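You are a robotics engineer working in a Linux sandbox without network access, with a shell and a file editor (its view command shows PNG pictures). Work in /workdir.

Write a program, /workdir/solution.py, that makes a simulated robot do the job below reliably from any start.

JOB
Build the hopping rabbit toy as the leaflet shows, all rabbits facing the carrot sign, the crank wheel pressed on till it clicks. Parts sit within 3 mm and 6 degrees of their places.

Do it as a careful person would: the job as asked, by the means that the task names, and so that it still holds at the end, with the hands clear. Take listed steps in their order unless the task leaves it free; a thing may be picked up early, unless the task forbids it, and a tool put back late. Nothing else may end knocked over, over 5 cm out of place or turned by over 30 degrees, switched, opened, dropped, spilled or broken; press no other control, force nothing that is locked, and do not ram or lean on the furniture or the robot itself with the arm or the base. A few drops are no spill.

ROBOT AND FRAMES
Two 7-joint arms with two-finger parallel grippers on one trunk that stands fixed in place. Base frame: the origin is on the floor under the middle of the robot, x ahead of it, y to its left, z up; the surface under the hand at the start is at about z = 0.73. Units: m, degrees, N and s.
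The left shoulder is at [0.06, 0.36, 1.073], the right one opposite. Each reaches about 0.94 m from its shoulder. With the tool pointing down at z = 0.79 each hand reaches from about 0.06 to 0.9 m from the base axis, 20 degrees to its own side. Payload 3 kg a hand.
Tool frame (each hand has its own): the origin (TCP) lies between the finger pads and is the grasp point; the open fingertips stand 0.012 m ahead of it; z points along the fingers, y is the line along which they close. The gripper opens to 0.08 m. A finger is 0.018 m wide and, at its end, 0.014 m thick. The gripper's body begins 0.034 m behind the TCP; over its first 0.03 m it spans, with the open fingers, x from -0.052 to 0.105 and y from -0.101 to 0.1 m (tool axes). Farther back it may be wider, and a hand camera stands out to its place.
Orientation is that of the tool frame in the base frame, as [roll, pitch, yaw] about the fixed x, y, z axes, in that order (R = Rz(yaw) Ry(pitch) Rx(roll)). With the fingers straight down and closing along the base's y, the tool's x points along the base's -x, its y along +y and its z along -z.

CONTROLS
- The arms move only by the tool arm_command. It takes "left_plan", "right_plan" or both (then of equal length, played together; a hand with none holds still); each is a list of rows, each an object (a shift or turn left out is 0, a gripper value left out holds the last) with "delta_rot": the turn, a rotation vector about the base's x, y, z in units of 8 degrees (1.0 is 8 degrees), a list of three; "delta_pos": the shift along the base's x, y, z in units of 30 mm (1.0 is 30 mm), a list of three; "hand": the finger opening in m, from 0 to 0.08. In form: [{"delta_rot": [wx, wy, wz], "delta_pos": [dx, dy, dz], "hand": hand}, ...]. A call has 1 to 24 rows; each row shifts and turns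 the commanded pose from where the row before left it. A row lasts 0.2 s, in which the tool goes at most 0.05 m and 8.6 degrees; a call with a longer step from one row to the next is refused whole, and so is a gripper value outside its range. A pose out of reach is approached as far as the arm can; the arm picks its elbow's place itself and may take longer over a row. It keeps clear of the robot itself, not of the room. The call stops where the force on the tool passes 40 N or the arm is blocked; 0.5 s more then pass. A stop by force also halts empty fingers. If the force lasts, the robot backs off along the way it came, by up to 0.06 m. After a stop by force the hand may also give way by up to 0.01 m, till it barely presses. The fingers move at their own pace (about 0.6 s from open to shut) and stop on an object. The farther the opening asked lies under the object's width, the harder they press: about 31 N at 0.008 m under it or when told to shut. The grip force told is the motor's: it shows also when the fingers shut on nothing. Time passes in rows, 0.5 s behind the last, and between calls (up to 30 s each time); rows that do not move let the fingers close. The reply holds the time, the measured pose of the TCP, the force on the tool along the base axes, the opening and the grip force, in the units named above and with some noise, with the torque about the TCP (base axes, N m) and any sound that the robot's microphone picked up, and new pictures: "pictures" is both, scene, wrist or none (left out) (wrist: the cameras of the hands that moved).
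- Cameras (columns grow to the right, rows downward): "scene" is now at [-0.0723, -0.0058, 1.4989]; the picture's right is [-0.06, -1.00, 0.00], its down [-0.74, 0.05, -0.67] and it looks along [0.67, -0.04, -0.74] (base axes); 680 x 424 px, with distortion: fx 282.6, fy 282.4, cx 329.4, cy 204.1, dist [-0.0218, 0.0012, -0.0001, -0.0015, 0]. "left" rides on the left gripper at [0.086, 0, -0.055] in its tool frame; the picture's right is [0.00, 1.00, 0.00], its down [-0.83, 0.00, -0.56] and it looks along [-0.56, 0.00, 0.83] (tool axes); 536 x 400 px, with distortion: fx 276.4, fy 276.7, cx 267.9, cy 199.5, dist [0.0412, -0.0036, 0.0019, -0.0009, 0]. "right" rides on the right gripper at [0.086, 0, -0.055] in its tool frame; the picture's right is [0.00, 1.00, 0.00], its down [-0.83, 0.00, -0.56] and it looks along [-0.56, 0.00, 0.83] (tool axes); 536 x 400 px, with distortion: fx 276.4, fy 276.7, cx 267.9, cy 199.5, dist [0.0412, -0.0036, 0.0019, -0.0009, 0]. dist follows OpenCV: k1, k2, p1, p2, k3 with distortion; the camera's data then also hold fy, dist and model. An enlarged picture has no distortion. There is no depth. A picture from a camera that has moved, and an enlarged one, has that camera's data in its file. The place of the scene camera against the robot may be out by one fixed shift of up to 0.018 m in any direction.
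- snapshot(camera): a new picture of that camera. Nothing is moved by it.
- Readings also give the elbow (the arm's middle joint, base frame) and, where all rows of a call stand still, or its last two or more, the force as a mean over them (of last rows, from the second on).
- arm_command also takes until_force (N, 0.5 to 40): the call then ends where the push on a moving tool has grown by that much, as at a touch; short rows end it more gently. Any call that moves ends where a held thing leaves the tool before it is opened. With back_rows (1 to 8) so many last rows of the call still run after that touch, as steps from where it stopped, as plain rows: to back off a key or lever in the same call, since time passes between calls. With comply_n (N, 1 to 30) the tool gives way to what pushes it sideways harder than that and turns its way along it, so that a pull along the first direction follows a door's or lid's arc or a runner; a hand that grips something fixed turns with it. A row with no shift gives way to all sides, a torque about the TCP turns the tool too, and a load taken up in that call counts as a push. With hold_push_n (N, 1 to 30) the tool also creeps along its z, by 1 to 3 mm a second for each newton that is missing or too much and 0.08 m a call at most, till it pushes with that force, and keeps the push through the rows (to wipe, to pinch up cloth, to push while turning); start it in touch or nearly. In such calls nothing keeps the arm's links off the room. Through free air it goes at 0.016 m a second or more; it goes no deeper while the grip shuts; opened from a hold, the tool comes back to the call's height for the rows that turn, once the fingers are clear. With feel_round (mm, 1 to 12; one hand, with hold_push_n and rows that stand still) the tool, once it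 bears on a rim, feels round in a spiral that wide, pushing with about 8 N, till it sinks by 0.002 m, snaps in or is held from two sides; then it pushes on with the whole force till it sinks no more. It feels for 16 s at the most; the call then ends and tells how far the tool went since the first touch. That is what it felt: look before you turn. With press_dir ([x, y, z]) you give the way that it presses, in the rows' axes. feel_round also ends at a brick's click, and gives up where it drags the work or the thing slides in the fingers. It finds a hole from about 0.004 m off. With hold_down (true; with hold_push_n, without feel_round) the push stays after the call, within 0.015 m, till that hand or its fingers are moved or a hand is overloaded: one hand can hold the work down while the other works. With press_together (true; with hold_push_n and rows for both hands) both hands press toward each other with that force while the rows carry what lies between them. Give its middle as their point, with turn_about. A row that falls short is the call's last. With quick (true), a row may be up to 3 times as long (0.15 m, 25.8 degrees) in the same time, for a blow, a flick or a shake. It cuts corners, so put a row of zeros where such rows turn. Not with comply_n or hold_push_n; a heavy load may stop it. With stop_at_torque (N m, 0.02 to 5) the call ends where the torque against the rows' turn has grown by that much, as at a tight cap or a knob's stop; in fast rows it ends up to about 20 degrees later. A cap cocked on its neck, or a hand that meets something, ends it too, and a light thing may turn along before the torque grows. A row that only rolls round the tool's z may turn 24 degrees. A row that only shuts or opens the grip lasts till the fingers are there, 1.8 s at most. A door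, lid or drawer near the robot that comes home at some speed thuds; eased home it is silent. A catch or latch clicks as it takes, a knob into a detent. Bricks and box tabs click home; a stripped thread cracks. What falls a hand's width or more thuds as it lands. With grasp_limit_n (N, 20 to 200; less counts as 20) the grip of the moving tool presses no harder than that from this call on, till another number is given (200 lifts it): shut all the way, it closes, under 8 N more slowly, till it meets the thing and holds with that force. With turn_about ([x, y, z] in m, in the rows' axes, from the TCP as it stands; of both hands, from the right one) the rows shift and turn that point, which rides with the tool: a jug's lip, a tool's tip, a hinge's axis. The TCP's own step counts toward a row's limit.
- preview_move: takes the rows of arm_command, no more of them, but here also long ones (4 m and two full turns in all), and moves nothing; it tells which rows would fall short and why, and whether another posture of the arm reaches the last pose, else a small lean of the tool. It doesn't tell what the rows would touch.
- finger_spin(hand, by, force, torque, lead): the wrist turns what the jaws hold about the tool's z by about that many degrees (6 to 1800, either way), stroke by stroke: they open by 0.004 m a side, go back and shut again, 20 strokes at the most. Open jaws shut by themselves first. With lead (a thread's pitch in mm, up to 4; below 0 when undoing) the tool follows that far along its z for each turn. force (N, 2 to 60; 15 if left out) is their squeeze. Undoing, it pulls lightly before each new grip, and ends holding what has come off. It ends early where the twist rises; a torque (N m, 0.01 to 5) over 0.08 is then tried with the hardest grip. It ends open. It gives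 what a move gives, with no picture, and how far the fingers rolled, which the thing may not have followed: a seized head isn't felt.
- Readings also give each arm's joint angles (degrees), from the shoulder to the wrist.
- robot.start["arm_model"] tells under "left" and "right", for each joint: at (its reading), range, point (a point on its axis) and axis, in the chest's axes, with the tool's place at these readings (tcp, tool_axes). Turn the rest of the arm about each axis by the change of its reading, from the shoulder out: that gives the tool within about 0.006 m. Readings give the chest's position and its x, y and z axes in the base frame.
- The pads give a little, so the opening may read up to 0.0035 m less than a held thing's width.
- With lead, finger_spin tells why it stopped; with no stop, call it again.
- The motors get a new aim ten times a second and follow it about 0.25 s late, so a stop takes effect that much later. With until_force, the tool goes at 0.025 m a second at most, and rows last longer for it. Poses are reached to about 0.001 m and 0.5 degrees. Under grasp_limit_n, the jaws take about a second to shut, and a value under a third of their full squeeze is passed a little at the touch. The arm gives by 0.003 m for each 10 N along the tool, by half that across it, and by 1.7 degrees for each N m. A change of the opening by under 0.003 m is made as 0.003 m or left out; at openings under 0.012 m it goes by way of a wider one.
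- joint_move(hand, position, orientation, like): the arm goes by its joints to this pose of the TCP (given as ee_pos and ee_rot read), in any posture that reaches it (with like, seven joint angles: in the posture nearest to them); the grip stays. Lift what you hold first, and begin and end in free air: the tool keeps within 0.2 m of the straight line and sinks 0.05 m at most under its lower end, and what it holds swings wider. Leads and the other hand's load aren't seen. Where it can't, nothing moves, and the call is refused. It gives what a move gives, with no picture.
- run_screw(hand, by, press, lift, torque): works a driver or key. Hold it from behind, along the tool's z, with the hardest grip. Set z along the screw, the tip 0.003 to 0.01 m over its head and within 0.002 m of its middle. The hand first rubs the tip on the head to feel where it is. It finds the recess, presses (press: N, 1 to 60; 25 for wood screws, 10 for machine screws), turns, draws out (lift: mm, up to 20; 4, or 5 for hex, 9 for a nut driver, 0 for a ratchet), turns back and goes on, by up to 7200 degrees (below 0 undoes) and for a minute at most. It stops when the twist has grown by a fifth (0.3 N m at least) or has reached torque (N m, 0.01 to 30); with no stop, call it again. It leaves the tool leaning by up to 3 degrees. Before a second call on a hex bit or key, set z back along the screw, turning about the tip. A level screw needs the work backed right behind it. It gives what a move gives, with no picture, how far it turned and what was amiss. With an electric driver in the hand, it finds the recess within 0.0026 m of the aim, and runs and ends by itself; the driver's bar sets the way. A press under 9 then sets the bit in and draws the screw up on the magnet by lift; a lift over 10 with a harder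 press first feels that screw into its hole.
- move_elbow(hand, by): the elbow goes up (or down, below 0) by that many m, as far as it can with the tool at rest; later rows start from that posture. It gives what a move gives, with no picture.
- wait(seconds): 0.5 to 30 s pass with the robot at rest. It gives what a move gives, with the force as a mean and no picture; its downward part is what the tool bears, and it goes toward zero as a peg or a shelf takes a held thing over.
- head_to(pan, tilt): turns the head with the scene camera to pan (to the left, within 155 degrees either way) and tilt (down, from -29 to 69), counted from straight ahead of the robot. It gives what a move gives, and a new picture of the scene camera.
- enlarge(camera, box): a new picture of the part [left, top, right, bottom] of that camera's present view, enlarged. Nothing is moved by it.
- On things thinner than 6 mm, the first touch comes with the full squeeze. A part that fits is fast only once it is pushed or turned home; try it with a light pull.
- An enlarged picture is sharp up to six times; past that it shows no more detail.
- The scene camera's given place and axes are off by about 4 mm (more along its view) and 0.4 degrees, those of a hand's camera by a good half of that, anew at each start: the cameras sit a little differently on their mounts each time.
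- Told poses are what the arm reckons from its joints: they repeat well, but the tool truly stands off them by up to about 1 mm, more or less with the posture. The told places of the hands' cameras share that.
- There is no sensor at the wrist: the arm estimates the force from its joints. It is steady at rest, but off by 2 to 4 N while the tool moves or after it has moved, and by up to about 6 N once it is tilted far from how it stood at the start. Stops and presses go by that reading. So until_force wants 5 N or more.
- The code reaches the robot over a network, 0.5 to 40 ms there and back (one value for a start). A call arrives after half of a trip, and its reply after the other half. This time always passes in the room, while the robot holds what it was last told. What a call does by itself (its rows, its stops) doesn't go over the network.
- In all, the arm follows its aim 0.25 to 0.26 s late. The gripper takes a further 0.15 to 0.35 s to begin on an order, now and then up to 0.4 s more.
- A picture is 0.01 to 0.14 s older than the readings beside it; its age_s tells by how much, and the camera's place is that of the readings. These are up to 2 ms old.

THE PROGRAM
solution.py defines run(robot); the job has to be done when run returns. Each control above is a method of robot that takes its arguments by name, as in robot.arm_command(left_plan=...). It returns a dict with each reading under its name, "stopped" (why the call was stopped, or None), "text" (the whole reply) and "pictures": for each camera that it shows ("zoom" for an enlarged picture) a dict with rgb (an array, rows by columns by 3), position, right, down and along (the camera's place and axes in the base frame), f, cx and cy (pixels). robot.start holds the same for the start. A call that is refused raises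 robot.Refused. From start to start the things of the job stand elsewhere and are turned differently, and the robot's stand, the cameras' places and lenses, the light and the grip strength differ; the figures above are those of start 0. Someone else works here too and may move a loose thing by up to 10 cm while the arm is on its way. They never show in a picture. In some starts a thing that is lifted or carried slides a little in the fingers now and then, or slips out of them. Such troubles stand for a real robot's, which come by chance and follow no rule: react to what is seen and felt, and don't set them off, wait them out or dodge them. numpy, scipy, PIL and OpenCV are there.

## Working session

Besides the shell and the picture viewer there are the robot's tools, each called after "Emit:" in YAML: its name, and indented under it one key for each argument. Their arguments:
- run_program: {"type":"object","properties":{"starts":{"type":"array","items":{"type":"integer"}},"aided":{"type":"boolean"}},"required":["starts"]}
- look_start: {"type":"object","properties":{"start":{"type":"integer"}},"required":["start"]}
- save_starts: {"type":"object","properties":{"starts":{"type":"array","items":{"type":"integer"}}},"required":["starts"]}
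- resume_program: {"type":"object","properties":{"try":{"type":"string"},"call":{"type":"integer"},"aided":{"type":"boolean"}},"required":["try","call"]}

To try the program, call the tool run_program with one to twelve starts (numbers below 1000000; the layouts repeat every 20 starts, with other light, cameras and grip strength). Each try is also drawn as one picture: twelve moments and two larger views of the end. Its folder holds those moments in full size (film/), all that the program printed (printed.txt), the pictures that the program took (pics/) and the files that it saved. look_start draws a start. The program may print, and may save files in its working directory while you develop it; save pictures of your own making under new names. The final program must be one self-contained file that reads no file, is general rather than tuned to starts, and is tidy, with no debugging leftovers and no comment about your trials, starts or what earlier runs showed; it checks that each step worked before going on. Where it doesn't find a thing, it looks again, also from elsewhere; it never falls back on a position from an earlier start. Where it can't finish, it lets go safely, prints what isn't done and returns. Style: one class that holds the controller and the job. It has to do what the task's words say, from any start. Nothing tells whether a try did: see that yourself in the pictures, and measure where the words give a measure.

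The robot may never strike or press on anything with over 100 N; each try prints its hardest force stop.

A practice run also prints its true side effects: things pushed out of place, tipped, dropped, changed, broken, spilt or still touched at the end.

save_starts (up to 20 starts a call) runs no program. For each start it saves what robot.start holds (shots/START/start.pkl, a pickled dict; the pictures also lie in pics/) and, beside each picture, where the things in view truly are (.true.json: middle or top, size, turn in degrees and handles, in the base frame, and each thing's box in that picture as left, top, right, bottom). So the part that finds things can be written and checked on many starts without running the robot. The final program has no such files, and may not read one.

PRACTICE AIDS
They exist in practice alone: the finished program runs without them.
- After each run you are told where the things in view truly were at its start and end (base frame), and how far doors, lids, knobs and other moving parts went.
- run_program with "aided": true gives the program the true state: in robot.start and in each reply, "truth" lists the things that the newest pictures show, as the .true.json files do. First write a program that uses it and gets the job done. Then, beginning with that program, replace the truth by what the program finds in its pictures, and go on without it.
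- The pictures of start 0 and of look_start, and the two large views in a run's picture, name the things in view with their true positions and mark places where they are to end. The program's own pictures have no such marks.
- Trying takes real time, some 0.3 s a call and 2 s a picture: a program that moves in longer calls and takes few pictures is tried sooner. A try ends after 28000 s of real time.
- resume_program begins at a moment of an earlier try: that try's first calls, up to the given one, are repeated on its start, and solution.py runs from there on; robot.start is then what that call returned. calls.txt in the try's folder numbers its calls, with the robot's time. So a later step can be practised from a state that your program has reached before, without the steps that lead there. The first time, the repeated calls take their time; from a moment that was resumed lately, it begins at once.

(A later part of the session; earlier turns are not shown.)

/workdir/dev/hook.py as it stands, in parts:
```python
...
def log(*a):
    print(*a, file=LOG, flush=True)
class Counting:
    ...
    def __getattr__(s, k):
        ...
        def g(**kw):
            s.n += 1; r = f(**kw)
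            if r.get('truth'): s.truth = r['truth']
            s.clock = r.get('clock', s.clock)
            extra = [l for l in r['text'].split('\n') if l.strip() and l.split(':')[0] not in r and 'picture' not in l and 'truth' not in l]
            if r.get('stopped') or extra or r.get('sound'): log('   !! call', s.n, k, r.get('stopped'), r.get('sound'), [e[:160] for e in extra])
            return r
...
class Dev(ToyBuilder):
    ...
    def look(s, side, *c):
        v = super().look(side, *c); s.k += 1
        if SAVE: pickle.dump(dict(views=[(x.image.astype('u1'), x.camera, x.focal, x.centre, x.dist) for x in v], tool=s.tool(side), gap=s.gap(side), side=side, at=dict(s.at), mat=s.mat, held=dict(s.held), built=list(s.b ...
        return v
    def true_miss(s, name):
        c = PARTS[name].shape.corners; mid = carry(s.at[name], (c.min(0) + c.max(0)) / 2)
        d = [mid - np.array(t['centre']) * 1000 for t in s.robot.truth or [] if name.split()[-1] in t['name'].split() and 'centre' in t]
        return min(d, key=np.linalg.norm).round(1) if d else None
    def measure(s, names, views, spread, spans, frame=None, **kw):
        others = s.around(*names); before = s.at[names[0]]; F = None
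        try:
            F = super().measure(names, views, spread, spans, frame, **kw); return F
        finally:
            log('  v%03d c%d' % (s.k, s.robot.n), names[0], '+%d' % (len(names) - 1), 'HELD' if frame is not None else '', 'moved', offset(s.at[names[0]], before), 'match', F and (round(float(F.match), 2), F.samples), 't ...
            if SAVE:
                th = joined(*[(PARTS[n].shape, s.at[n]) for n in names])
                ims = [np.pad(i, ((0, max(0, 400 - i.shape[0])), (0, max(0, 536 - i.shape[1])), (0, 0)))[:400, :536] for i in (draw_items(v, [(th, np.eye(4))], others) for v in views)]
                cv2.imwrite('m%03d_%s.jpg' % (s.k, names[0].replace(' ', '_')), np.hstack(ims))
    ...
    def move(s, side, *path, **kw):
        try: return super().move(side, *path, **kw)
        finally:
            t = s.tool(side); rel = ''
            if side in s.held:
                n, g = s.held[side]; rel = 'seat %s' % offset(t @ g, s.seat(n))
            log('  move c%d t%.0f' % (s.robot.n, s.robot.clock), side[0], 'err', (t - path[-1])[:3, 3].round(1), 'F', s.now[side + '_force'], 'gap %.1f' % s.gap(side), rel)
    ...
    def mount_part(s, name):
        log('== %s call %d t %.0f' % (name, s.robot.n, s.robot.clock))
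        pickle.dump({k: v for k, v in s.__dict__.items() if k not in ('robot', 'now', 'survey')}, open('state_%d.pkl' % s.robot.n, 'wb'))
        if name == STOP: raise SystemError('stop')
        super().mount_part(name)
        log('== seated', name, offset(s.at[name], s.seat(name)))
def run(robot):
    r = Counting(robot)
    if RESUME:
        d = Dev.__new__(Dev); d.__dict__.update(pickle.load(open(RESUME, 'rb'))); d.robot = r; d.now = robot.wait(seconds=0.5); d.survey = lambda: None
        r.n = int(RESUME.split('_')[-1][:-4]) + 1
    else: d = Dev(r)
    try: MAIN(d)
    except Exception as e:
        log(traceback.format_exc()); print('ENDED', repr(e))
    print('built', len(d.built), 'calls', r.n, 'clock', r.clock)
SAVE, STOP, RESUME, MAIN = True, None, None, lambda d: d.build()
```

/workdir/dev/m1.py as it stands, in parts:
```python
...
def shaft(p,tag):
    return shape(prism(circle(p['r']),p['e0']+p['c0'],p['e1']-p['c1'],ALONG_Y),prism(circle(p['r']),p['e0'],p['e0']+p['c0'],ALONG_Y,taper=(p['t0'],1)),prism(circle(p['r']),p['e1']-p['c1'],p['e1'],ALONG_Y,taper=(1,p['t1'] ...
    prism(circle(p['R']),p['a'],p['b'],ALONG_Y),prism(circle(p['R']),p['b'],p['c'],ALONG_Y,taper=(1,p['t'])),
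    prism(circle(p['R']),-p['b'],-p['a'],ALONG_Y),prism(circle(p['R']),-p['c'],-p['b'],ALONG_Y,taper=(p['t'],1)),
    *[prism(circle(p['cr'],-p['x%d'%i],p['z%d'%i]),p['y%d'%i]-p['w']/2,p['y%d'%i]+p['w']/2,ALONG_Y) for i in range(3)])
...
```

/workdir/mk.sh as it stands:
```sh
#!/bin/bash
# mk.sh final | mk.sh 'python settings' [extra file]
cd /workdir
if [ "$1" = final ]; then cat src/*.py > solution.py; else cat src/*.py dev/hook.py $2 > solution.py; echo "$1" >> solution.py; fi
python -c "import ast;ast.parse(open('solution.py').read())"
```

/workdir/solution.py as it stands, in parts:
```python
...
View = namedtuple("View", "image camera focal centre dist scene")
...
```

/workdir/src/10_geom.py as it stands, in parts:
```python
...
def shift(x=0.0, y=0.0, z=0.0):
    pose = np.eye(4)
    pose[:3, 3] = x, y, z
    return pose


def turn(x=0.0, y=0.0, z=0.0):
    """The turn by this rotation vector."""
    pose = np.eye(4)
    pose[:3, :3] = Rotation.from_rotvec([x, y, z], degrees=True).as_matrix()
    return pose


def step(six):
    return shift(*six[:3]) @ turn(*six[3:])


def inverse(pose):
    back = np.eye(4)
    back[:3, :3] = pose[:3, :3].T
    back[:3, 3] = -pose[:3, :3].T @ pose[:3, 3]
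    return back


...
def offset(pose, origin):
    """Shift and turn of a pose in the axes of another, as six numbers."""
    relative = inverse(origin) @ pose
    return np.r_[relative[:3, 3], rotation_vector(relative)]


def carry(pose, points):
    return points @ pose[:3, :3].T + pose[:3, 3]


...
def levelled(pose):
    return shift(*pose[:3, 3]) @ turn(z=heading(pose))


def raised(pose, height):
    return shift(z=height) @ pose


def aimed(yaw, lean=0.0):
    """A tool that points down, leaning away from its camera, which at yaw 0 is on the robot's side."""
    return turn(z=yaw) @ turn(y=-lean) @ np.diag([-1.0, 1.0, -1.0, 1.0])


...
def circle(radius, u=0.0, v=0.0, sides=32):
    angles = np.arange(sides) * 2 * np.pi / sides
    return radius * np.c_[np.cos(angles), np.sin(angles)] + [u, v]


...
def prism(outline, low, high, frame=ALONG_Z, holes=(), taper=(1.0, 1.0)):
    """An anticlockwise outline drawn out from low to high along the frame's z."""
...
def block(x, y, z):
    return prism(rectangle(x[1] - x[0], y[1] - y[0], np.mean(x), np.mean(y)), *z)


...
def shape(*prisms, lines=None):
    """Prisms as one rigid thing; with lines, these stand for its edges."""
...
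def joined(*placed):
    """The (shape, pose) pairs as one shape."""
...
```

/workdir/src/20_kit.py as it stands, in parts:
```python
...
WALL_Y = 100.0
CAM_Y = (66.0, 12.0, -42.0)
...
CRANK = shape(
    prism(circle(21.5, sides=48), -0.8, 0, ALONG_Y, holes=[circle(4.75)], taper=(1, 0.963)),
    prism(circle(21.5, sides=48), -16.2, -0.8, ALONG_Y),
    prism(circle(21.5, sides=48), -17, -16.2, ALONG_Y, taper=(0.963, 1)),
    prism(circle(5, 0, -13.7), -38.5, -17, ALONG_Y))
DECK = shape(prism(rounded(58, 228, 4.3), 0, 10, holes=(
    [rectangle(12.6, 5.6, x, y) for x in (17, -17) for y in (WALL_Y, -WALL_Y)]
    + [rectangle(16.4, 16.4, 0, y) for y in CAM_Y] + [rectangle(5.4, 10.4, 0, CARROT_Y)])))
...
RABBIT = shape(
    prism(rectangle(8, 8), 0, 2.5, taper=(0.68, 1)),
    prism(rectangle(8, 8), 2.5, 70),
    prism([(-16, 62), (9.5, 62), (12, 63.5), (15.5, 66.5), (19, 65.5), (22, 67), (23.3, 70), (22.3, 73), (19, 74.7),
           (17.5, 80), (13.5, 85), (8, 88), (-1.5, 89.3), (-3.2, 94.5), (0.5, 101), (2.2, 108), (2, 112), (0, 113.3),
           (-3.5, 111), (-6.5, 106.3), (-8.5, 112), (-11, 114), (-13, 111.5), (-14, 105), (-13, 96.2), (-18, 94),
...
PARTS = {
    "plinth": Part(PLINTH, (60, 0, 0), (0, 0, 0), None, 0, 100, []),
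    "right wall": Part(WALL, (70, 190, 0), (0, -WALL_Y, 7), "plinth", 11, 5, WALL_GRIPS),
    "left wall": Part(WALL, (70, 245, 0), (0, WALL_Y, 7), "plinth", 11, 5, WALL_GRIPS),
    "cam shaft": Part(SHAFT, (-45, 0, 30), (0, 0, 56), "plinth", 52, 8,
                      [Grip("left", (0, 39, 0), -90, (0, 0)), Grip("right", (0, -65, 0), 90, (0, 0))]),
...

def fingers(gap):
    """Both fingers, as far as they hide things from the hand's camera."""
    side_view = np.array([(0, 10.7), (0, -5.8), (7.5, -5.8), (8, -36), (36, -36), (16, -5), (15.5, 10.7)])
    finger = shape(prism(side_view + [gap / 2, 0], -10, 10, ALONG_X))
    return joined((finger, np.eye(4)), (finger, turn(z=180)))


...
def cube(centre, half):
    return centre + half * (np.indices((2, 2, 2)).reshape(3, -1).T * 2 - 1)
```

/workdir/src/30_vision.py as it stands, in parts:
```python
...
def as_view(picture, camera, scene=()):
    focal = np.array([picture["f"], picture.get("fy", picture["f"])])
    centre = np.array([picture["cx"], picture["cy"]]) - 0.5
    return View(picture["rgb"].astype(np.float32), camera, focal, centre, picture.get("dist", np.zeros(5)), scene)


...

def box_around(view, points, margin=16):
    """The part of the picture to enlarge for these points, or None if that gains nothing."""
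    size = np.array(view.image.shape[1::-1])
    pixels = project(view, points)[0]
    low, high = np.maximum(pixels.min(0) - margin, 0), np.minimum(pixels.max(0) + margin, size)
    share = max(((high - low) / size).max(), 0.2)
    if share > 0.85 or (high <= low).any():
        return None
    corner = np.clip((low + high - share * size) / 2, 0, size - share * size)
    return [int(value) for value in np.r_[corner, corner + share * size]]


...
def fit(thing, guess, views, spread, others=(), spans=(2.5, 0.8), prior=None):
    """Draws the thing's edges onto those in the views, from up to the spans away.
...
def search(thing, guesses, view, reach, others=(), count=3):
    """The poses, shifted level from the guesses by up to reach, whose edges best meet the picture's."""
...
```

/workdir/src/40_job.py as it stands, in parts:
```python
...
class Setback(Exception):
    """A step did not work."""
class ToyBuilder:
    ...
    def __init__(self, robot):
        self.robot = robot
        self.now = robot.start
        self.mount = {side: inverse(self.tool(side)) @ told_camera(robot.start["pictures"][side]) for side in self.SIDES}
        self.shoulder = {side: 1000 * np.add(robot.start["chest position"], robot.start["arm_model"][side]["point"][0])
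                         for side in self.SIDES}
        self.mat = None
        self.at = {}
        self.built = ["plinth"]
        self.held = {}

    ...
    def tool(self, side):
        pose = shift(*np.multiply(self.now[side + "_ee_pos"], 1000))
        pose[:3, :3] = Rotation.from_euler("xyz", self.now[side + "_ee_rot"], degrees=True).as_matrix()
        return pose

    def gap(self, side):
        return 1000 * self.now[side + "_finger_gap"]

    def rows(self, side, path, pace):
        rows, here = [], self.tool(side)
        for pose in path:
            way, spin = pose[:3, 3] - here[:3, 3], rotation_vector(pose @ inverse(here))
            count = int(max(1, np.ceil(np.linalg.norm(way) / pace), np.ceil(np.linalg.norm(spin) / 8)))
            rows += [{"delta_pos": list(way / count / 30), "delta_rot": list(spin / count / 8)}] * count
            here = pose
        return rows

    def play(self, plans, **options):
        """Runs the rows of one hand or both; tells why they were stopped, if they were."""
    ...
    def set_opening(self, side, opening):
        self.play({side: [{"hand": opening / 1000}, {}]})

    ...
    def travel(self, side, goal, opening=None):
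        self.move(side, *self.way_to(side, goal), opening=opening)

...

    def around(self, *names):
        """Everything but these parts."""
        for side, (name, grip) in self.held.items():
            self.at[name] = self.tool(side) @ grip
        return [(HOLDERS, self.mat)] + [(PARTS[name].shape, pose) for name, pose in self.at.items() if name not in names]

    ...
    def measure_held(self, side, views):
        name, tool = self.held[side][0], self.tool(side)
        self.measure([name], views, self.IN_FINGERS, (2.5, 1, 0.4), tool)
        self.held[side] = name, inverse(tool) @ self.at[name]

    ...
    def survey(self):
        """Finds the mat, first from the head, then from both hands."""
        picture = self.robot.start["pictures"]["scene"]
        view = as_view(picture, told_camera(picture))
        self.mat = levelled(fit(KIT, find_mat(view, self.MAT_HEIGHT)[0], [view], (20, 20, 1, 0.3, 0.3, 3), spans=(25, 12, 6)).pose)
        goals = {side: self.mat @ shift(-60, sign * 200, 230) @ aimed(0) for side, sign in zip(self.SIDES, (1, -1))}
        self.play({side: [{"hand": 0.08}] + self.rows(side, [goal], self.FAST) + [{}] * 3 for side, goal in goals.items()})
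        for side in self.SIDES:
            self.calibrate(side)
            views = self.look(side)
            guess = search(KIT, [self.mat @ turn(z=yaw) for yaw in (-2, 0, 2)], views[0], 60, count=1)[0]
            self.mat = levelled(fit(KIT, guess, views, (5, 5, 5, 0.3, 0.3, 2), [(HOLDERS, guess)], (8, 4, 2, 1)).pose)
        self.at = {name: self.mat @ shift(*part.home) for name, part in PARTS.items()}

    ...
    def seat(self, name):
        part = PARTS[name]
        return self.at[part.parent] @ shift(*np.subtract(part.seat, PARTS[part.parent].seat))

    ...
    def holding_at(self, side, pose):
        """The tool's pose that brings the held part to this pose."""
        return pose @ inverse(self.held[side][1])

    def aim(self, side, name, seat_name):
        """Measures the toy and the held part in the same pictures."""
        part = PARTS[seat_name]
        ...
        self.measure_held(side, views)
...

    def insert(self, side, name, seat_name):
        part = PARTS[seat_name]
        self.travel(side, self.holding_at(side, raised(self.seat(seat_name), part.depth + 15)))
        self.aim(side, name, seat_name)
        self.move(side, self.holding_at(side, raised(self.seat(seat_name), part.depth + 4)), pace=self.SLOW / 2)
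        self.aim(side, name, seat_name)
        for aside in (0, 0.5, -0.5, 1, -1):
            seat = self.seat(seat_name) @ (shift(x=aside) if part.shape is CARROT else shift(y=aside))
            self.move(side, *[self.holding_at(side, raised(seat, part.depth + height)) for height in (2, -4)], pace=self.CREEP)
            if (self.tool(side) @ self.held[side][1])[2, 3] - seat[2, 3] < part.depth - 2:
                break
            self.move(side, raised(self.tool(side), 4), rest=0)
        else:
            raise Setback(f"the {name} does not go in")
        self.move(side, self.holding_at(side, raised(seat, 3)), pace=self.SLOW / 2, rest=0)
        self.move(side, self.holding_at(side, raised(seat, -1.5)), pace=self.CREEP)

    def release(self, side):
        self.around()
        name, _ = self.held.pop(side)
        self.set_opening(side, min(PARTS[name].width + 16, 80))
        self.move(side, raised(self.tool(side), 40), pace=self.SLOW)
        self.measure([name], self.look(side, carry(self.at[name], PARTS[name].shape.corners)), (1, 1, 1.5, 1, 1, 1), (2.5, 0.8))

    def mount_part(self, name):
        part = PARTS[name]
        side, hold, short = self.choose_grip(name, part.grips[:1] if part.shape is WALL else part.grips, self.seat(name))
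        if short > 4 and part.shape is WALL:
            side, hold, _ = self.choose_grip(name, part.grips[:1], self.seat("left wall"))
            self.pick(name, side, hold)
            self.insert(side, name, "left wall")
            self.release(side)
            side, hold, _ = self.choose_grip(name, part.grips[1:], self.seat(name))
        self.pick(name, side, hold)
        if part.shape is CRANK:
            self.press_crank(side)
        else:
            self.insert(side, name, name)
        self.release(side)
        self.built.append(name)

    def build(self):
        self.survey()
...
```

```bash
cd /workdir && cat > dev/x1.py <<'E'
def press_crank(self, side):
    name='crank wheel'
    self.travel(side, self.holding_at(side, self.seat(name) @ shift(y=-55)))
    def brace(off): return levelled(self.at['cam shaft']) @ shift(y=19.5+off, z=-1) @ aimed(-90, 20) @ shift(9,0,-10)
    self.travel('left', raised(brace(8),45), opening=14)
    self.measure(self.built, self.look('left', cube(carry(self.at['cam shaft'], np.array([0,50,0])), 45)), self.ON_MAT, (3, 1.2, 0.5))
    self.move('left', raised(brace(8),35), brace(6), pace=self.SLOW)
    self.measure(['cam shaft'], self.look('left', cube(carry(self.at['cam shaft'], np.array([0,25,0])), 25)), (1,1,1,.3,1,.5), (1.2, 0.5))
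    self.move('left', brace(0.5))
    L0=self.tool('left')
    log('gap', self.gap('left'), self.now['left_force'])
    def note(k): log(k, offset(self.tool(side)@self.held[side][1], self.seat(name)), self.now['right_force'], self.now['left_force'], (self.tool('left')-L0)[:3,3], [l for l in self.now['text'].split('\n') if not l.startswith(('left','right','chest','clock','head'))])
    for back in (55, 19):
        views = self.look(side, cube(carry(self.seat(name), np.array([0,-back/2-5,0])), 28))
        self.measure_held(side, views)
        self.measure(self.built, views, self.ON_MAT, (3, 1.2, 0.5))
        self.measure(['cam shaft'], views, (.4,.7,.4,.1,1,.1), (1, 0.5))
        self.move(side, self.holding_at(side, self.seat(name) @ shift(y=-19 if back==55 else -16,z=0.5)), pace=self.SLOW/2)
    self.move(side, self.holding_at(side, self.seat(name) @ shift(y=-6,z=0.5)), pace=self.CREEP); note('a'); self.look(side,cube(self.seat(name)[:3,3],15))
    if self.now['left_force'][1]>3: raise SystemError('blocked')
    self.move(side, self.holding_at(side, self.seat(name) @ shift(y=1,z=0.5)), pace=self.CREEP); note('b'); self.look(side,cube(self.seat(name)[:3,3],15))
    for k in range(1,14):
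        self.now=self.robot.arm_command(right_plan=[{'delta_pos':[0,.75/30,0]}]*2+[{},{}],left_plan=[{'delta_pos':[0,-.75/30,0]}]*2+[{},{}])
        note(k)
        if self.now['right_force'][1]<-26 or 'click' in self.now['text'] or offset(self.tool(side)@self.held[side][1], self.seat(name))[1]-(self.tool('left')-L0)[1,3]>7: break
    self.look(side,cube(self.seat(name)[:3,3],15))
    self.now=self.robot.arm_command(right_plan=[{'delta_pos':[0,-1.3/30,0]}]*k+[{},{}],left_plan=[{'delta_pos':[0,1.7/30,0]}]*k+[{},{}]); note('back')
    self.look(side); self.look('left')
    self.move('left', self.tool('left')@shift(), raised(brace(8),0), raised(brace(8),60), pace=self.SLOW)
Dev.press_crank=press_crank
E
./mk.sh "STOP='deck'; RESUME='/workdir/runs/013_start0/state_71.pkl'" dev/x1.py
```

```text
(no output)
```

Emit:
resume_program:
  try: "runs/013_start0"
  call: 71
  aided: true

```text
start 0: the program ran to its end; ended at 128 s after 49 calls; force stops 0; side effects: none; picture: runs/018_start0/film.png
truly, at the start (base frame, m): end wall middle [0.685, 0.14, 0.804], turned -90.0 degrees; end wall middle [0.685, 0.195, 0.804], turned -90.0 degrees; cam shaft middle [0.57, -0.057, 0.779], turned -146.0 degrees; grass deck middle [0.493, -0.05, 0.765], turned -90.0 degrees; guide block middle [0.545, -0.235, 0.763], turned -90.0 degrees; white hopping rabbit middle [0.545, 0.12, 0.807], turned -90.0 degrees; guide block middle [0.545, -0.29, 0.763], turned -90.0 degrees; pink hopping rabbit middle [0.545, 0.192, 0.807], turned -90.0 degrees; guide block middle [0.545, -0.345, 0.763], turned -90.0 degrees; yellow hopping rabbit middle [0.545, 0.264, 0.807], turned -90.0 degrees; carrot sign middle [0.685, -0.34, 0.787], turned -90.0 degrees; crank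 wheel middle [0.685, -0.259, 0.772], turned 163.0 degrees; toy plinth middle [0.675, -0.05, 0.759], turned -90.0 degrees; cam toy board middle [0.615, -0.05, 0.757], turned -90.0 degrees; cam toy leaflet middle [0.932, -0.078, 0.863], turned -78.0 degrees
truly, at the end (base frame, m): end wall middle [0.675, -0.149, 0.811], turned -90.0 degrees; end wall middle [0.676, 0.051, 0.811], turned -90.0 degrees; cam shaft middle [0.675, -0.055, 0.804], turned 156.0 degrees; grass deck middle [0.493, -0.05, 0.765], turned -90.0 degrees; guide block middle [0.545, -0.235, 0.763], turned -90.0 degrees; white hopping rabbit middle [0.545, 0.12, 0.807], turned -90.0 degrees; guide block middle [0.545, -0.29, 0.763], turned -90.0 degrees; pink hopping rabbit middle [0.545, 0.192, 0.807], turned -90.0 degrees; guide block middle [0.545, -0.345, 0.763], turned -90.0 degrees; yellow hopping rabbit middle [0.545, 0.264, 0.807], turned -90.0 degrees; carrot sign middle [0.685, -0.34, 0.787], turned -90.0 degrees; crank wheel middle [0.675, -0.179, 0.806], turned 2.0 degrees; toy plinth middle [0.676, -0.049, 0.759], turned -90.0 degrees; cam toy board middle [0.615, -0.05, 0.757], turned -90.0 degrees; cam toy leaflet middle [0.932, -0.078, 0.863], turned -78.0 degrees
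ENDED SystemError('stop')
built 5 calls 120 clock 128.2
```

```bash
cd /workdir && dev/lg 018_start0 220 | tail -n +10
```

```text
 move c83 t94 l err [0.3 0.7 -0.1] F [1.7, -1.8, -1.0] gap 13.6 
 v022 c84 plinth +3 moved [-0.65 0.22 -0.14 0.02 0.56 0.02] match (0.85, 587) true [-1.1 1.6 -0.7]
 move c85 t97 l err [-0.4 -0.2 -0.4] F [1.1, -0.7, -0.2] gap 13.6 
 v023 c87 cam shaft +0 moved [0.38 -0.08 0.32 0.11 0.17 -0.1] match (0.62, 256) true [0.1 1. -0.4]
 move c88 t98 l err [0.3 0.4 -0.2] F [1.8, -0.3, -0.6] gap 13.6 
gap 13.6 [1.8, -0.3, -0.6]
 v024 c90 crank wheel +0 HELD moved [-0. -0.01 -0.04 0.61 -0.03 -0.06] match (0.95, 428) true [-0.7 2.2 1.]
 v024 c90 plinth +3 moved [0.18 -0.07 0.81 0.35 -0.2 -0.17] match (0.73, 392) true [-1. 1.5 0.1]
 v024 c90 cam shaft +0 moved [-0.06 0.4 0.15 -0.02 0. -0.] match (0.77, 104) true [0. 1. 0.5]
 move c91 t101 r err [-0.6 0.5 -0.1] F [-0.5, -0.6, 1.2] gap 42.7 seat [-0.56 -18.51 0.43 0.04 -0.31 -0.06]
 v025 c93 crank wheel +0 HELD moved [0.01 -0.01 -0.09 0.11 0.01 -0.01] match (0.84, 226) true [-0.7 2.2 1.4]
 v025 c93 plinth +3 moved [-0.18 0.49 0.83 0.19 0.14 -0.22] match (0.78, 964) true [-1.1 2. 0.9]
 v025 c93 cam shaft +0 moved [0.06 -0.02 -0.08 -0. -0.1 0.1] match (0.83, 254) true [0. 1.3 1.2]
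 move c94 t103 r err [0.3 -0.3 -0.2] F [0.4, 0.3, -1.4] gap 42.7 seat [0.3 -16.3 0.31 -0.05 0.23 0.1]
 move c95 t105 r err [0.4 -0. 0.4] F [-0.9, 1.7, 0.2] gap 42.7 seat [0.4 -6. 0.91 0.05 0.23 0.11]
a [0.4 -6. 0.91 0.05 0.23 0.11] [-0.9, 1.7, 0.2] [2.1, -0.1, -0.8] [-0.2 -0.2 0.2] []
 move c98 t106 r err [0.2 0.2 0.3] F [1.1, -0.7, -0.3] gap 42.7 seat [0.22 1.2 0.83 0.05 -0.35 0.06]
b [0.22 1.2 0.83 0.05 -0.35 0.06] [1.1, -0.7, -0.3] [1.8, 1.8, -0.5] [-0.1 0.4 0.4] []
1 [0.14 1.1 0.81 -0.05 -0.45 -0.07] [1.5, -3.4, -0.4] [1.7, 4.6, -0.5] [0. -0.1 0.7] []
2 [0.16 1.5 0.8 -0.05 -0.35 -0.14] [0.9, -6.0, -0.2] [1.8, 6.3, -1.1] [0.8 0.5 0.5] []
3 [0.46 1.31 0.79 -0.15 -0.35 -0.14] [0.4, -9.1, 0.2] [1.6, 9.4, -0.8] [1.1 0.1 0.] []
4 [0.87 0.72 0.99 -0.15 -0.35 -0.14] [0.1, -11.4, 0.4] [1.8, 12.5, -1.1] [1.3 -0.3 -0.4] []
5 [0.89 0.72 0.99 -0.15 -0.45 -0.27] [0.6, -14.4, 0.1] [1.7, 15.9, -1.6] [2. -0.3 -0.1] []
6 [1.2 1.22 0.97 -0.25 -0.35 -0.34] [0.2, -17.2, 0.6] [1.7, 18.5, -1.6] [1.9 0.1 0.] []
7 [1.58 1.63 1.06 -0.25 -0.35 -0.24] [-0.2, -19.3, 1.3] [1.8, 20.2, -1.1] [2.9 -0.3 -0.4] ['heard: snap']
8 [1.7 1.63 1.07 -0.25 -0.45 -0.37] [0.6, -22.0, 1.0] [2.3, 22.6, -1.1] [3.4 -0.4 -0.5] []
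9 [1.82 1.53 1.07 -0.25 -0.35 -0.44] [-0.1, -25.7, 1.2] [2.0, 26.6, -0.5] [4.1 -0.8 -0.6] []
10 [2.31 2.04 1.04 -0.35 -0.35 -0.44] [-0.9, -28.3, 1.5] [1.7, 28.7, -0.1] [4.5 -0.8 -0.7] []
back [-0.18 3.4 1.1 0.05 -0.35 -0.04] [0.0, -2.2, 0.9] [2.2, 0.5, -0.8] [-0.2 1.3 0.2] []
 move c116 t125 l err [0.1 -0.5 0.6] F [1.4, -1.3, -1.4] gap 13.6 
 move c118 t128 r err [-0.4 0.5 -0.3] F [-2.4, 0.4, -2.4] gap 58.8 
 v031 c120 crank wheel +0 moved [0.4 -1.33 0.94 0.1 -0.07 0.22] match (0.97, 195) true [-1. 2.5 1.4]
== seated crank wheel [0.1 2.56 1.84 0.16 -0.42 0.18]
== deck call 120 t 128
SystemError: stop
```

```bash
cd /workdir
python - <<'E'
import re,numpy as np
np.set_printoptions(precision=1,suppress=True)
s=np.zeros(3)
for l in open('runs/013_start0/log.txt'):
    m=re.search(r'move (c\d+) t\d+ l err \[(.*?)\] F (\[.*?\])',l)
    if m:
        e=np.array(m[2].split(),float); s+=e; print(m[1],e,s,m[3], l[l.find('seat'):].strip() if 'seat' in l else '')
E
```

```text
c11 [-0.2  0.2 -0.2] [-0.2  0.2 -0.2] [1.4, 0.0, 1.0] 
c14 [ 0.6 -0.7 -0.3] [ 0.4 -0.5 -0.5] [1.4, -1.8, -0.4] 
c18 [-0.6  0.6  0.3] [-0.2  0.1 -0.2] [2.2, -1.2, -1.0] seat [ 10.91 290.42  21.18  -0.1   -0.     0.25]
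c19 [-0.4  0.3 -0.7] [-0.6  0.4 -0.9] [1.3, -1.2, -0.6] seat [-0.43 -0.2  25.28 -0.3   0.   -0.15]
c22 [ 1.  -0.7  0.6] [ 0.4 -0.3 -0.3] [1.6, -0.9, -0.7] seat [ 0.93 -0.76 15.59 -0.01  0.04 -0.3 ]
c25 [-0.1  0.  -0.6] [ 0.3 -0.3 -0.9] [1.1, -1.2, -0.1] seat [-0.45  0.07  6.32 -0.05  0.23  0.35]
c26 [-0.3  0.   0.4] [-0.  -0.3 -0.5] [1.3, -0.8, -0.2] seat [ 0.07 -0.08  3.47 -0.05 -0.27 -0.15]
c27 [ 0.6 -0.1  1.2] [ 0.6 -0.4  0.7] [1.0, -0.9, 1.9] seat [ 0.67 -0.04 -0.29 -0.05 -0.07  0.35]
c29 [ 0.   0.  -0.5] [ 0.6 -0.4  0.2] [0.6, -1.6, -1.1] 
c32 [-0.4  0.1  0.4] [ 0.2 -0.3  0.6] [1.8, -0.8, -1.0] 
c35 [ 0.5  0.4 -0.4] [0.7 0.1 0.2] [2.4, -1.2, -1.3] 
c39 [-0.4  0.3 -0.1] [0.3 0.4 0.1] [0.5, -0.2, -0.1] seat [  9.33 145.82  20.4    0.06   0.48   0.09]
c40 [ 0.5 -0.6  0.1] [ 0.8 -0.2  0.2] [1.5, -0.8, -0.5] seat [ 0.82 -0.42 26.12  0.16 -0.22 -0.21]
c43 [-0.1 -0.1 -0.3] [ 0.7 -0.3 -0.1] [0.7, -0.7, -0.7] seat [-0.1   0.13 14.69  0.16  0.03  0.19]
c46 [-0.3  0.5  0.1] [0.4 0.2 0. ] [1.7, -0.6, -0.2] seat [-0.58 -0.08  7.03 -0.42  0.22  0.21]
c47 [-0.5 -0.5 -0.5] [-0.1 -0.3 -0.5] [0.9, 0.1, 0.3] seat [-0.07 -0.51  2.58  0.08 -0.28 -0.29]
c48 [0.9 0.2 1.7] [ 0.8 -0.1  1.2] [1.4, -2.1, 1.8] seat [ 1.18  0.18  0.25 -0.02 -0.18  0.11]
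c50 [0.3 0.5 0.5] [1.1 0.4 1.7] [1.6, -0.8, -0.6] 
c53 [ 0.3 -0.2 -0.7] [1.4 0.2 1. ] [1.4, -1.3, 0.1] 
c55 [-0.4 -0.4  0.1] [ 1.  -0.2  1.1] [0.7, -0.9, -0.1] 
c59 [0.3 0.2 0.7] [1.3 0.  1.8] [0.7, -1.1, -1.4] seat [-104.72    0.14    3.92    0.05    0.08   -0.14]
c60 [ 0.1  0.1 -0.5] [1.4 0.1 1.3] [1.6, -0.8, -0.3] seat [ 0.45  0.02 66.42  0.15  0.18  0.26]
c63 [ 0.2 -0.3 -0.3] [ 1.6 -0.2  1. ] [1.5, -1.6, -1.4] seat [ 0.43 -0.28 55.46  0.35 -0.01 -0.1 ]
c66 [0.  0.1 0.4] [ 1.6 -0.1  1.4] [1.7, -1.3, -0.8] seat [ 0.74  0.1  48.53 -0.21 -0.12  0.25]
c67 [-0.4 -0.4 -0.5] [ 1.2 -0.5  0.9] [1.6, -1.1, -0.2] seat [-0.51 -0.38  2.64 -0.21 -0.11 -0.25]
c68 [0.2 0.4 1.9] [ 1.4 -0.1  2.8] [1.4, -1.2, 3.3] seat [ 0.04  0.44  0.33  0.09  0.19 -0.25]
c70 [ 0.2  0.1 -0.1] [1.6 0.  2.7] [1.5, -1.6, -1.5] 
```

```bash
cd /workdir && python - <<'E'
s=open('src/40_job.py').read()
s=s.replace('''        self.mat = None
''','''        self.goal = {side: self.tool(side) for side in self.SIDES}
        self.head = None
        self.mat = None
''')
s=s.replace('''    def rows(self, side, path, pace):
        rows, here = [], self.tool(side)
''','''    def origin(self, side):
        """The pose that the next rows count from: the last goal, unless the tool is far from it."""
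        lag = offset(self.tool(side), self.goal[side])
        return self.goal[side] @ step(lag * (1.0 if np.abs(lag).max() > 1.0 else 0.3))

    def rows(self, side, path, pace):
        rows, here = [], self.origin(side)
        self.goal[side] = path[-1]
''')
s=s.replace('''    def around(self, *names):''','''    def look_from_head(self, points, margin=8):
        """An enlarged picture of the head's camera around these points."""
        box = box_around(self.head, points, margin, 1 / 6)
        reply = self.robot.enlarge(camera="scene", box=box) if box else self.robot.snapshot(camera="scene")
        hands = [(HAND, self.tool(side)) for side in self.SIDES]
        return as_view(reply["pictures"]["zoom" if box else "scene"], self.head.camera, hands)

    def around(self, *names):''')
s=s.replace('''        goals = {side: self.mat @''','''        self.head = view._replace(camera=inverse(self.mat) @ view.camera)
        goals = {side: self.mat @''')
s=s.replace('''        self.at = {name: self.mat @''','''        self.head = self.head._replace(camera=self.mat @ self.head.camera)
        self.at = {name: self.mat @''')
s=s.replace('''    def release(self, side):''','''    def squeeze_hands(self, way):
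        """Moves both hands by this much toward each other along the shaft."""
        along = self.at["cam shaft"][:3, 1]
        self.play({side: [{"delta_pos": list(sign * way * along / 4 / 30)}] * 4 + [{}]
                   for side, sign in zip(self.SIDES, (-1, 1))})

    def push_on(self, side):
        return 1.0 * np.dot(self.now[side + "_force"], self.at["cam shaft"][:3, 1])

    def brace_shaft(self):
        """Sets the left fingers astride the shaft, behind the middle cam."""
        def fork(back):
            return levelled(self.at["cam shaft"]) @ shift(0, CAM_Y[1] + 7.5 + back, -1) @ aimed(-90, 20) @ shift(9, 0, -10)

        self.travel("left", raised(fork(8), 45), opening=15)
        self.measure(self.built, self.look("left"), self.ON_MAT, (3, 1.2, 0.5))
        self.move("left", raised(fork(8), 35), fork(6), fork(0.5), pace=self.SLOW)

    def fit_crank(self, side, name):
        self.travel(side, self.holding_at(side, self.seat(name) @ shift(y=-55)))
        self.brace_shaft()
        idle = self.push_on("left")
        for across, up in ((0, 0.3), (0, 1.3), (0, -0.8), (1, 0.3), (-1, 0.3)):
            views = self.look(side, cube(carry(self.seat(name), np.array([0, -20, 0])), 28))
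            self.measure_held(side, views)
            self.measure(self.built, views, self.ON_MAT, (3, 1.2, 0.5))
            self.move(side, self.holding_at(side, self.seat(name) @ shift(0, -19, 0)), pace=self.SLOW / 2)
            views = self.look(side, cube(carry(self.seat(name), np.array([0, -14, 0])), 22))
            self.measure_held(side, views)
            self.measure(["cam shaft"], views, (0.7, 0.7, 0.4, 0.1, 1, 0.1), (1.5, 0.5))
            self.move(side, *[self.holding_at(side, self.seat(name) @ shift(across, -back, up)) for back in (17, 5)], pace=self.CREEP)
            if self.push_on("left") - idle < 3:
                break
            self.move(side, self.holding_at(side, self.seat(name) @ shift(y=-40)), pace=self.SLOW / 2)
        else:
            raise Setback(f"the {name} does not go on")
        self.move(side, self.holding_at(side, self.seat(name) @ shift(z=up)), pace=self.CREEP)
        self.around()
        del self.held[side]
        self.set_opening(side, 60)

        def presser(back):
            return levelled(self.seat(name)) @ shift(0, -17 - back, 0) @ aimed(-90, -15) @ shift(-9, 0, -10)

        self.move(side, self.tool(side), raised(presser(14), 10), pace=self.SLOW)
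        self.set_opening(side, 0)
        self.move(side, presser(12), presser(0), pace=self.SLOW / 2)
        way, clicked = 0.0, False
        while not clicked and way < 22 and self.push_on("left") - idle < 31:
            self.squeeze_hands(2.0)
            way += 2.0
            clicked = bool(self.now.get("heard"))
        self.squeeze_hands(-way - 3)
        self.move("left", raised(self.tool("left"), 60), pace=self.SLOW)
        self.move(side, self.tool(side), raised(presser(30), 30), pace=self.SLOW, opening=60)
        self.measure([name], self.look(side, carry(self.at[name], CRANK.corners)), (1, 2, 1, 1, 3, 1), (2.5, 0.8))
        if not clicked:
            raise Setback(f"the {name} did not click")

    def tab_places(self):
        """Where the tabs of the left and the right wall stand along the held deck, seen from the head."""
        names = ["deck", "left wall", "right wall"]
        view = self.look_from_head(carry(self.at["plinth"], np.array([(0, 125, 0), (0, -125, 0), (0, 0, 130)])))
        deck = self.at["deck"]
        whole = joined(*[(PARTS[name].shape, inverse(deck) @ self.at[name]) for name in self.built + ["deck"]])
        found = fit(whole, deck, [view], (4, 4, 4, 0.4, 0.2, 0.4), (), (6, 3, 1.5))
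        view = view._replace(camera=deck @ inverse(found.pose) @ view.camera)
        found = fit(DECK, deck, [view], (0.3, 1, 1, 0.3, 0.1, 0.1), self.around("deck"), (1.5, 1))
        view = view._replace(camera=deck @ inverse(found.pose) @ view.camera)
        for name in names[1:]:
            self.measure([name], [view], (0.3, 1, 1, 2, 0.1, 0.1), (4, 2, 1))
        return [carry(inverse(self.seat("deck")) @ self.at[name], np.array([0, 0, 108.0]))[1] - PARTS[name].seat[1] for name in names[1:]]

    def fit_deck(self, side, name):
        def deck_at(along, left, right):
            return self.seat(name) @ shift(0, along, (left + right) / 2) @ turn(x=np.degrees((left - right) / (2 * WALL_Y)))

        def height(y):
            return carry(inverse(self.seat(name)) @ self.at[name], np.array([0, y, 0]))[2]

        self.travel(side, self.holding_at(side, shift(x=-70) @ deck_at(0, 30, 30)))
        self.aim(side, name, name)
        self.move(side, self.holding_at(side, deck_at(0, 30, 30)), self.holding_at(side, deck_at(0, 18, 24)), pace=self.SLOW)
        for end, y, above, inside in ((0, WALL_Y, (17, 23), (11, 18)), (1, -WALL_Y, (11, 17.5), (10, 11))):
            for aside in (0, 0, 0.4, -0.4, 0.8, -0.8):
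                self.measure_held(side, self.look(side))
                along = self.tab_places()[end] + aside
                self.move(side, self.holding_at(side, deck_at(along, *above)), self.holding_at(side, deck_at(along, *inside)), pace=self.CREEP)
                self.measure_held(side, self.look(side))
                if height(y) < 13:
                    break
                self.move(side, self.holding_at(side, deck_at(along, *above)), pace=self.CREEP)
            else:
                raise Setback(f"the {name} does not go on")
        self.move(side, *[self.holding_at(side, deck_at(0, z, z)) for z in (9, -1.5)], pace=self.CREEP)
        self.release(side)

    def release(self, side):''')
s=s.replace('''        if part.shape is CRANK:
            self.press_crank(side)
        else:
            self.insert(side, name, name)
        self.release(side)
''','''        if part.shape is CRANK:
            self.fit_crank(side, name)
        elif part.shape is DECK:
            self.fit_deck(side, name)
        else:
            self.insert(side, name, name)
            self.release(side)
''')
s=s.replace("self.move(side, self.holding_at(side, raised(seat, -1.5)), pace=self.CREEP)","self.move(side, self.holding_at(side, raised(seat, 0.5 if part.shape is RABBIT else -1.5)), pace=self.CREEP)")
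open('src/40_job.py','w').write(s)
s=open('src/30_vision.py').read()
s=s.replace("def box_around(view, points, margin=16):","def box_around(view, points, margin=16, least=0.2):").replace("max(((high - low) / size).max(), 0.2)","max(((high - low) / size).max(), least)")
open('src/30_vision.py','w').write(s)
s=open('src/20_kit.py').read()
s=s.replace('''

def fingers(gap):''','''HAND = shape(block((-22, 22), (-100, 100), (-100, -34)), block((-52, 111), (-18, 18), (-88, -50)),
             prism(circle(50, sides=12), -280, -100))


def fingers(gap):''')
open('src/20_kit.py','w').write(s)
s=open('dev/hook.py').read()
s=s.replace("if r.get('stopped') or extra or r.get('sound'): log('   !! call', s.n, k, r.get('stopped'), r.get('sound'),","if r.get('stopped') or extra or r.get('heard') or 'heard' in r['text']: log('   !! call', s.n, k, r.get('stopped'), r.get('heard'),")
s=s.replace("    def true_miss(s, name):","""    def look_from_head(s, *a, **kw):
        x = super().look_from_head(*a, **kw); s.k += 1
        if SAVE: pickle.dump(dict(views=[(x.image.astype('u1'), x.camera, x.focal, x.centre, x.dist)], tool=s.tool('left'), tools={h: s.tool(h) for h in s.SIDES}, gap=s.gap('left'), side='head', at=dict(s.at), mat=s.mat, held=dict(s.held), built=list(s.built), truth=s.robot.truth), open('v%03d.pkl' % s.k, 'wb'))
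        return x
    def tab_places(s):
        r = super().tab_places(); log('  tabs', np.array(r)); return r
    def squeeze_hands(s, w):
        super().squeeze_hands(w); log('  squeeze', w, s.now['left_force'], s.now['right_force'])
    def true_miss(s, name):""")
s=s.replace("ims = [np.pad(i, ((0, max(0, 400 - i.shape[0])), (0, max(0, 536 - i.shape[1])), (0, 0)))[:400, :536] for i in","ims = [i if i.shape[1] == 536 else i[::-1, ::-1] for i in")
s=s.replace("d.survey = lambda: None","d.survey = lambda: None; d.goal = {h: d.tool(h) for h in d.SIDES}")
open('dev/hook.py','w').write(s)
E
./mk.sh ""
```

```text
(no output)
```

Emit:
run_program:
  starts: [0,3]
  aided: true

```text
start 0: the program ran to its end; ended at 3 s after 9 calls; force stops 0; side effects: none; picture: runs/019_start0/film.png
truly, at the start (base frame, m): end wall middle [0.685, 0.14, 0.804], turned -90.0 degrees; end wall middle [0.685, 0.195, 0.804], turned -90.0 degrees; cam shaft middle [0.57, -0.057, 0.779], turned -146.0 degrees; grass deck middle [0.493, -0.05, 0.765], turned -90.0 degrees; guide block middle [0.545, -0.235, 0.763], turned -90.0 degrees; white hopping rabbit middle [0.545, 0.12, 0.807], turned -90.0 degrees; guide block middle [0.545, -0.29, 0.763], turned -90.0 degrees; pink hopping rabbit middle [0.545, 0.192, 0.807], turned -90.0 degrees; guide block middle [0.545, -0.345, 0.763], turned -90.0 degrees; yellow hopping rabbit middle [0.545, 0.264, 0.807], turned -90.0 degrees; carrot sign middle [0.685, -0.34, 0.787], turned -90.0 degrees; crank wheel middle [0.685, -0.259, 0.772], turned 163.0 degrees; toy plinth middle [0.675, -0.05, 0.759], turned -90.0 degrees; cam toy board middle [0.615, -0.05, 0.757], turned -90.0 degrees; cam toy leaflet middle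 [0.932, -0.078, 0.863], turned -78.0 degrees
truly, at the end (base frame, m): end wall middle [0.685, 0.14, 0.804], turned -90.0 degrees; end wall middle [0.685, 0.195, 0.804], turned -90.0 degrees; cam shaft middle [0.57, -0.057, 0.779], turned -146.0 degrees; grass deck middle [0.493, -0.05, 0.765], turned -90.0 degrees; guide block middle [0.545, -0.235, 0.763], turned -90.0 degrees; white hopping rabbit middle [0.545, 0.12, 0.807], turned -90.0 degrees; guide block middle [0.545, -0.29, 0.763], turned -90.0 degrees; pink hopping rabbit middle [0.545, 0.192, 0.807], turned -90.0 degrees; guide block middle [0.545, -0.345, 0.763], turned -90.0 degrees; yellow hopping rabbit middle [0.545, 0.264, 0.807], turned -90.0 degrees; carrot sign middle [0.685, -0.34, 0.787], turned -90.0 degrees; crank wheel middle [0.685, -0.259, 0.772], turned 163.0 degrees; toy plinth middle [0.675, -0.05, 0.759], turned -90.0 degrees; cam toy board middle [0.615, -0.05, 0.757], turned -90.0 degrees; cam toy leaflet middle [0.932, -0.078, 0.863], turned -78.0 degrees
ENDED PicklingError("Can't pickle <class '<run_path>.View'>: import of module '<run_path>' failed")
built 1 calls 9 clock 2.5

start 3: the program ran to its end; ended at 4 s after 9 calls; force stops 0; side effects: none; picture: runs/019_start3/film.png
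truly, at the start (base frame, m): end wall middle [0.585, 0.09, 0.804], turned -90.0 degrees; end wall middle [0.585, 0.145, 0.804], turned -90.0 degrees; cam shaft middle [0.47, -0.107, 0.779], turned -146.0 degrees; grass deck middle [0.393, -0.1, 0.765], turned -90.0 degrees; guide block middle [0.445, -0.285, 0.763], turned -90.0 degrees; white hopping rabbit middle [0.445, 0.07, 0.807], turned -90.0 degrees; guide block middle [0.445, -0.34, 0.763], turned -90.0 degrees; pink hopping rabbit middle [0.445, 0.142, 0.807], turned -90.0 degrees; guide block middle [0.445, -0.395, 0.763], turned -90.0 degrees; yellow hopping rabbit middle [0.445, 0.214, 0.807], turned -90.0 degrees; carrot sign middle [0.585, -0.39, 0.787], turned -90.0 degrees; crank wheel middle [0.585, -0.309, 0.772], turned 163.0 degrees; toy plinth middle [0.575, -0.1, 0.759], turned -90.0 degrees; cam toy board middle [0.515, -0.1, 0.757], turned -90.0 degrees; cam toy leaflet middle [0.817, -0.119, 0.863], turned -96.0 degrees
truly, at the end (base frame, m): end wall middle [0.585, 0.09, 0.804], turned -90.0 degrees; end wall middle [0.585, 0.145, 0.804], turned -90.0 degrees; cam shaft middle [0.47, -0.107, 0.779], turned -146.0 degrees; grass deck middle [0.393, -0.1, 0.765], turned -90.0 degrees; guide block middle [0.445, -0.285, 0.763], turned -90.0 degrees; white hopping rabbit middle [0.445, 0.07, 0.807], turned -90.0 degrees; guide block middle [0.445, -0.34, 0.763], turned -90.0 degrees; pink hopping rabbit middle [0.445, 0.142, 0.807], turned -90.0 degrees; guide block middle [0.445, -0.395, 0.763], turned -90.0 degrees; yellow hopping rabbit middle [0.445, 0.214, 0.807], turned -90.0 degrees; carrot sign middle [0.585, -0.39, 0.787], turned -90.0 degrees; crank wheel middle [0.585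, -0.309, 0.772], turned 163.0 degrees; cam toy board middle [0.515, -0.1, 0.757], turned -90.0 degrees; toy plinth middle [0.575, -0.1, 0.759], turned -90.0 degrees; cam toy leaflet middle [0.817, -0.119, 0.863], turned -96.0 degrees
ENDED PicklingError("Can't pickle <class '<run_path>.View'>: import of module '<run_path>' failed")
built 1 calls 9 clock 2.5
```

```bash
cd /workdir && python - <<'E'
s=open('dev/hook.py').read()
s=s.replace("pickle.dump({k: v for k, v in s.__dict__.items() if k not in ('robot', 'now', 'survey')}","pickle.dump({k: tuple(v) if k == 'head' else v for k, v in s.__dict__.items() if k not in ('robot', 'now', 'survey')}")
s=s.replace("d.survey = lambda: None;","d.survey = lambda: None; d.head = View(*d.head);")
open('dev/hook.py','w').write(s)
E
./mk.sh ""; python -m pyflakes solution.py 2>&1 | head -3
```

```text
python3.13: No module named pyflakes
```

Emit:
run_program:
  starts: [0,3]
  aided: true

```text
start 0: the program ran to its end; ended at 9 s after 13 calls; force stops 0; side effects: none; picture: runs/020_start0/film.png
truly, at the start (base frame, m): end wall middle [0.685, 0.14, 0.804], turned -90.0 degrees; end wall middle [0.685, 0.195, 0.804], turned -90.0 degrees; cam shaft middle [0.57, -0.057, 0.779], turned -146.0 degrees; grass deck middle [0.493, -0.05, 0.765], turned -90.0 degrees; guide block middle [0.545, -0.235, 0.763], turned -90.0 degrees; white hopping rabbit middle [0.545, 0.12, 0.807], turned -90.0 degrees; guide block middle [0.545, -0.29, 0.763], turned -90.0 degrees; pink hopping rabbit middle [0.545, 0.192, 0.807], turned -90.0 degrees; guide block middle [0.545, -0.345, 0.763], turned -90.0 degrees; yellow hopping rabbit middle [0.545, 0.264, 0.807], turned -90.0 degrees; carrot sign middle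 [0.685, -0.34, 0.787], turned -90.0 degrees; crank wheel middle [0.685, -0.259, 0.772], turned 163.0 degrees; toy plinth middle [0.675, -0.05, 0.759], turned -90.0 degrees; cam toy board middle [0.615, -0.05, 0.757], turned -90.0 degrees; cam toy leaflet middle [0.932, -0.078, 0.863], turned -78.0 degrees
truly, at the end (base frame, m): end wall middle [0.685, 0.14, 0.804], turned -90.0 degrees; end wall middle [0.685, 0.195, 0.804], turned -90.0 degrees; cam shaft middle [0.57, -0.057, 0.779], turned -146.0 degrees; grass deck middle [0.493, -0.05, 0.765], turned -90.0 degrees; guide block middle [0.545, -0.235, 0.763], turned -90.0 degrees; white hopping rabbit middle [0.545, 0.12, 0.807], turned -90.0 degrees; guide block middle [0.545, -0.29, 0.763], turned -90.0 degrees; pink hopping rabbit middle [0.545, 0.192, 0.807], turned -90.0 degrees; guide block middle [0.545, -0.345, 0.763], turned -90.0 degrees; yellow hopping rabbit middle [0.545, 0.264, 0.807], turned -90.0 degrees; carrot sign middle [0.685, -0.34, 0.787], turned -90.0 degrees; crank wheel middle [0.685, -0.259, 0.772], turned 163.0 degrees; toy plinth middle [0.675, -0.05, 0.759], turned -90.0 degrees; cam toy board middle [0.615, -0.05, 0.757], turned -90.0 degrees; cam toy leaflet middle [0.932, -0.078, 0.863], turned -78.0 degrees
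ENDED ValueError('all the input array dimensions except for the concatenation axis must match exactly, but along dimension 0, the array at index 0 has size 400 and the array at index 1 has size 396')
built 1 calls 13 clock 9.4

start 3: the program ran to its end; ended at 9 s after 13 calls; force stops 0; side effects: none; picture: runs/020_start3/film.png
truly, at the start (base frame, m): end wall middle [0.585, 0.09, 0.804], turned -90.0 degrees; end wall middle [0.585, 0.145, 0.804], turned -90.0 degrees; cam shaft middle [0.47, -0.107, 0.779], turned -146.0 degrees; grass deck middle [0.393, -0.1, 0.765], turned -90.0 degrees; guide block middle [0.445, -0.285, 0.763], turned -90.0 degrees; white hopping rabbit middle [0.445, 0.07, 0.807], turned -90.0 degrees; guide block middle [0.445, -0.34, 0.763], turned -90.0 degrees; pink hopping rabbit middle [0.445, 0.142, 0.807], turned -90.0 degrees; guide block middle [0.445, -0.395, 0.763], turned -90.0 degrees; yellow hopping rabbit middle [0.445, 0.214, 0.807], turned -90.0 degrees; carrot sign middle [0.585, -0.39, 0.787], turned -90.0 degrees; crank wheel middle [0.585, -0.309, 0.772], turned 163.0 degrees; toy plinth middle [0.575, -0.1, 0.759], turned -90.0 degrees; cam toy board middle [0.515, -0.1, 0.757], turned -90.0 degrees; cam toy leaflet middle [0.817, -0.119, 0.863], turned -96.0 degrees
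truly, at the end (base frame, m): end wall middle [0.585, 0.09, 0.804], turned -90.0 degrees; end wall middle [0.585, 0.145, 0.804], turned -90.0 degrees; cam shaft middle [0.47, -0.107, 0.779], turned -146.0 degrees; grass deck middle [0.393, -0.1, 0.765], turned -90.0 degrees; guide block middle [0.445, -0.285, 0.763], turned -90.0 degrees; white hopping rabbit middle [0.445, 0.07, 0.807], turned -90.0 degrees; guide block middle [0.445, -0.34, 0.763], turned -90.0 degrees; pink hopping rabbit middle [0.445, 0.142, 0.807], turned -90.0 degrees; guide block middle [0.445, -0.395, 0.763], turned -90.0 degrees; yellow hopping rabbit middle [0.445, 0.214, 0.807], turned -90.0 degrees; carrot sign middle [0.585, -0.39, 0.787], turned -90.0 degrees; crank wheel middle [0.585, -0.309, 0.772], turned 163.0 degrees; toy plinth middle [0.575, -0.1, 0.759], turned -90.0 degrees; cam toy board middle [0.515, -0.1, 0.757], turned -90.0 degrees; cam toy leaflet middle [0.817, -0.119, 0.863], turned -96.0 degrees
ENDED ValueError('all the input array dimensions except for the concatenation axis must match exactly, but along dimension 0, the array at index 0 has size 400 and the array at index 1 has size 396')
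built 1 calls 13 clock 9.0
```

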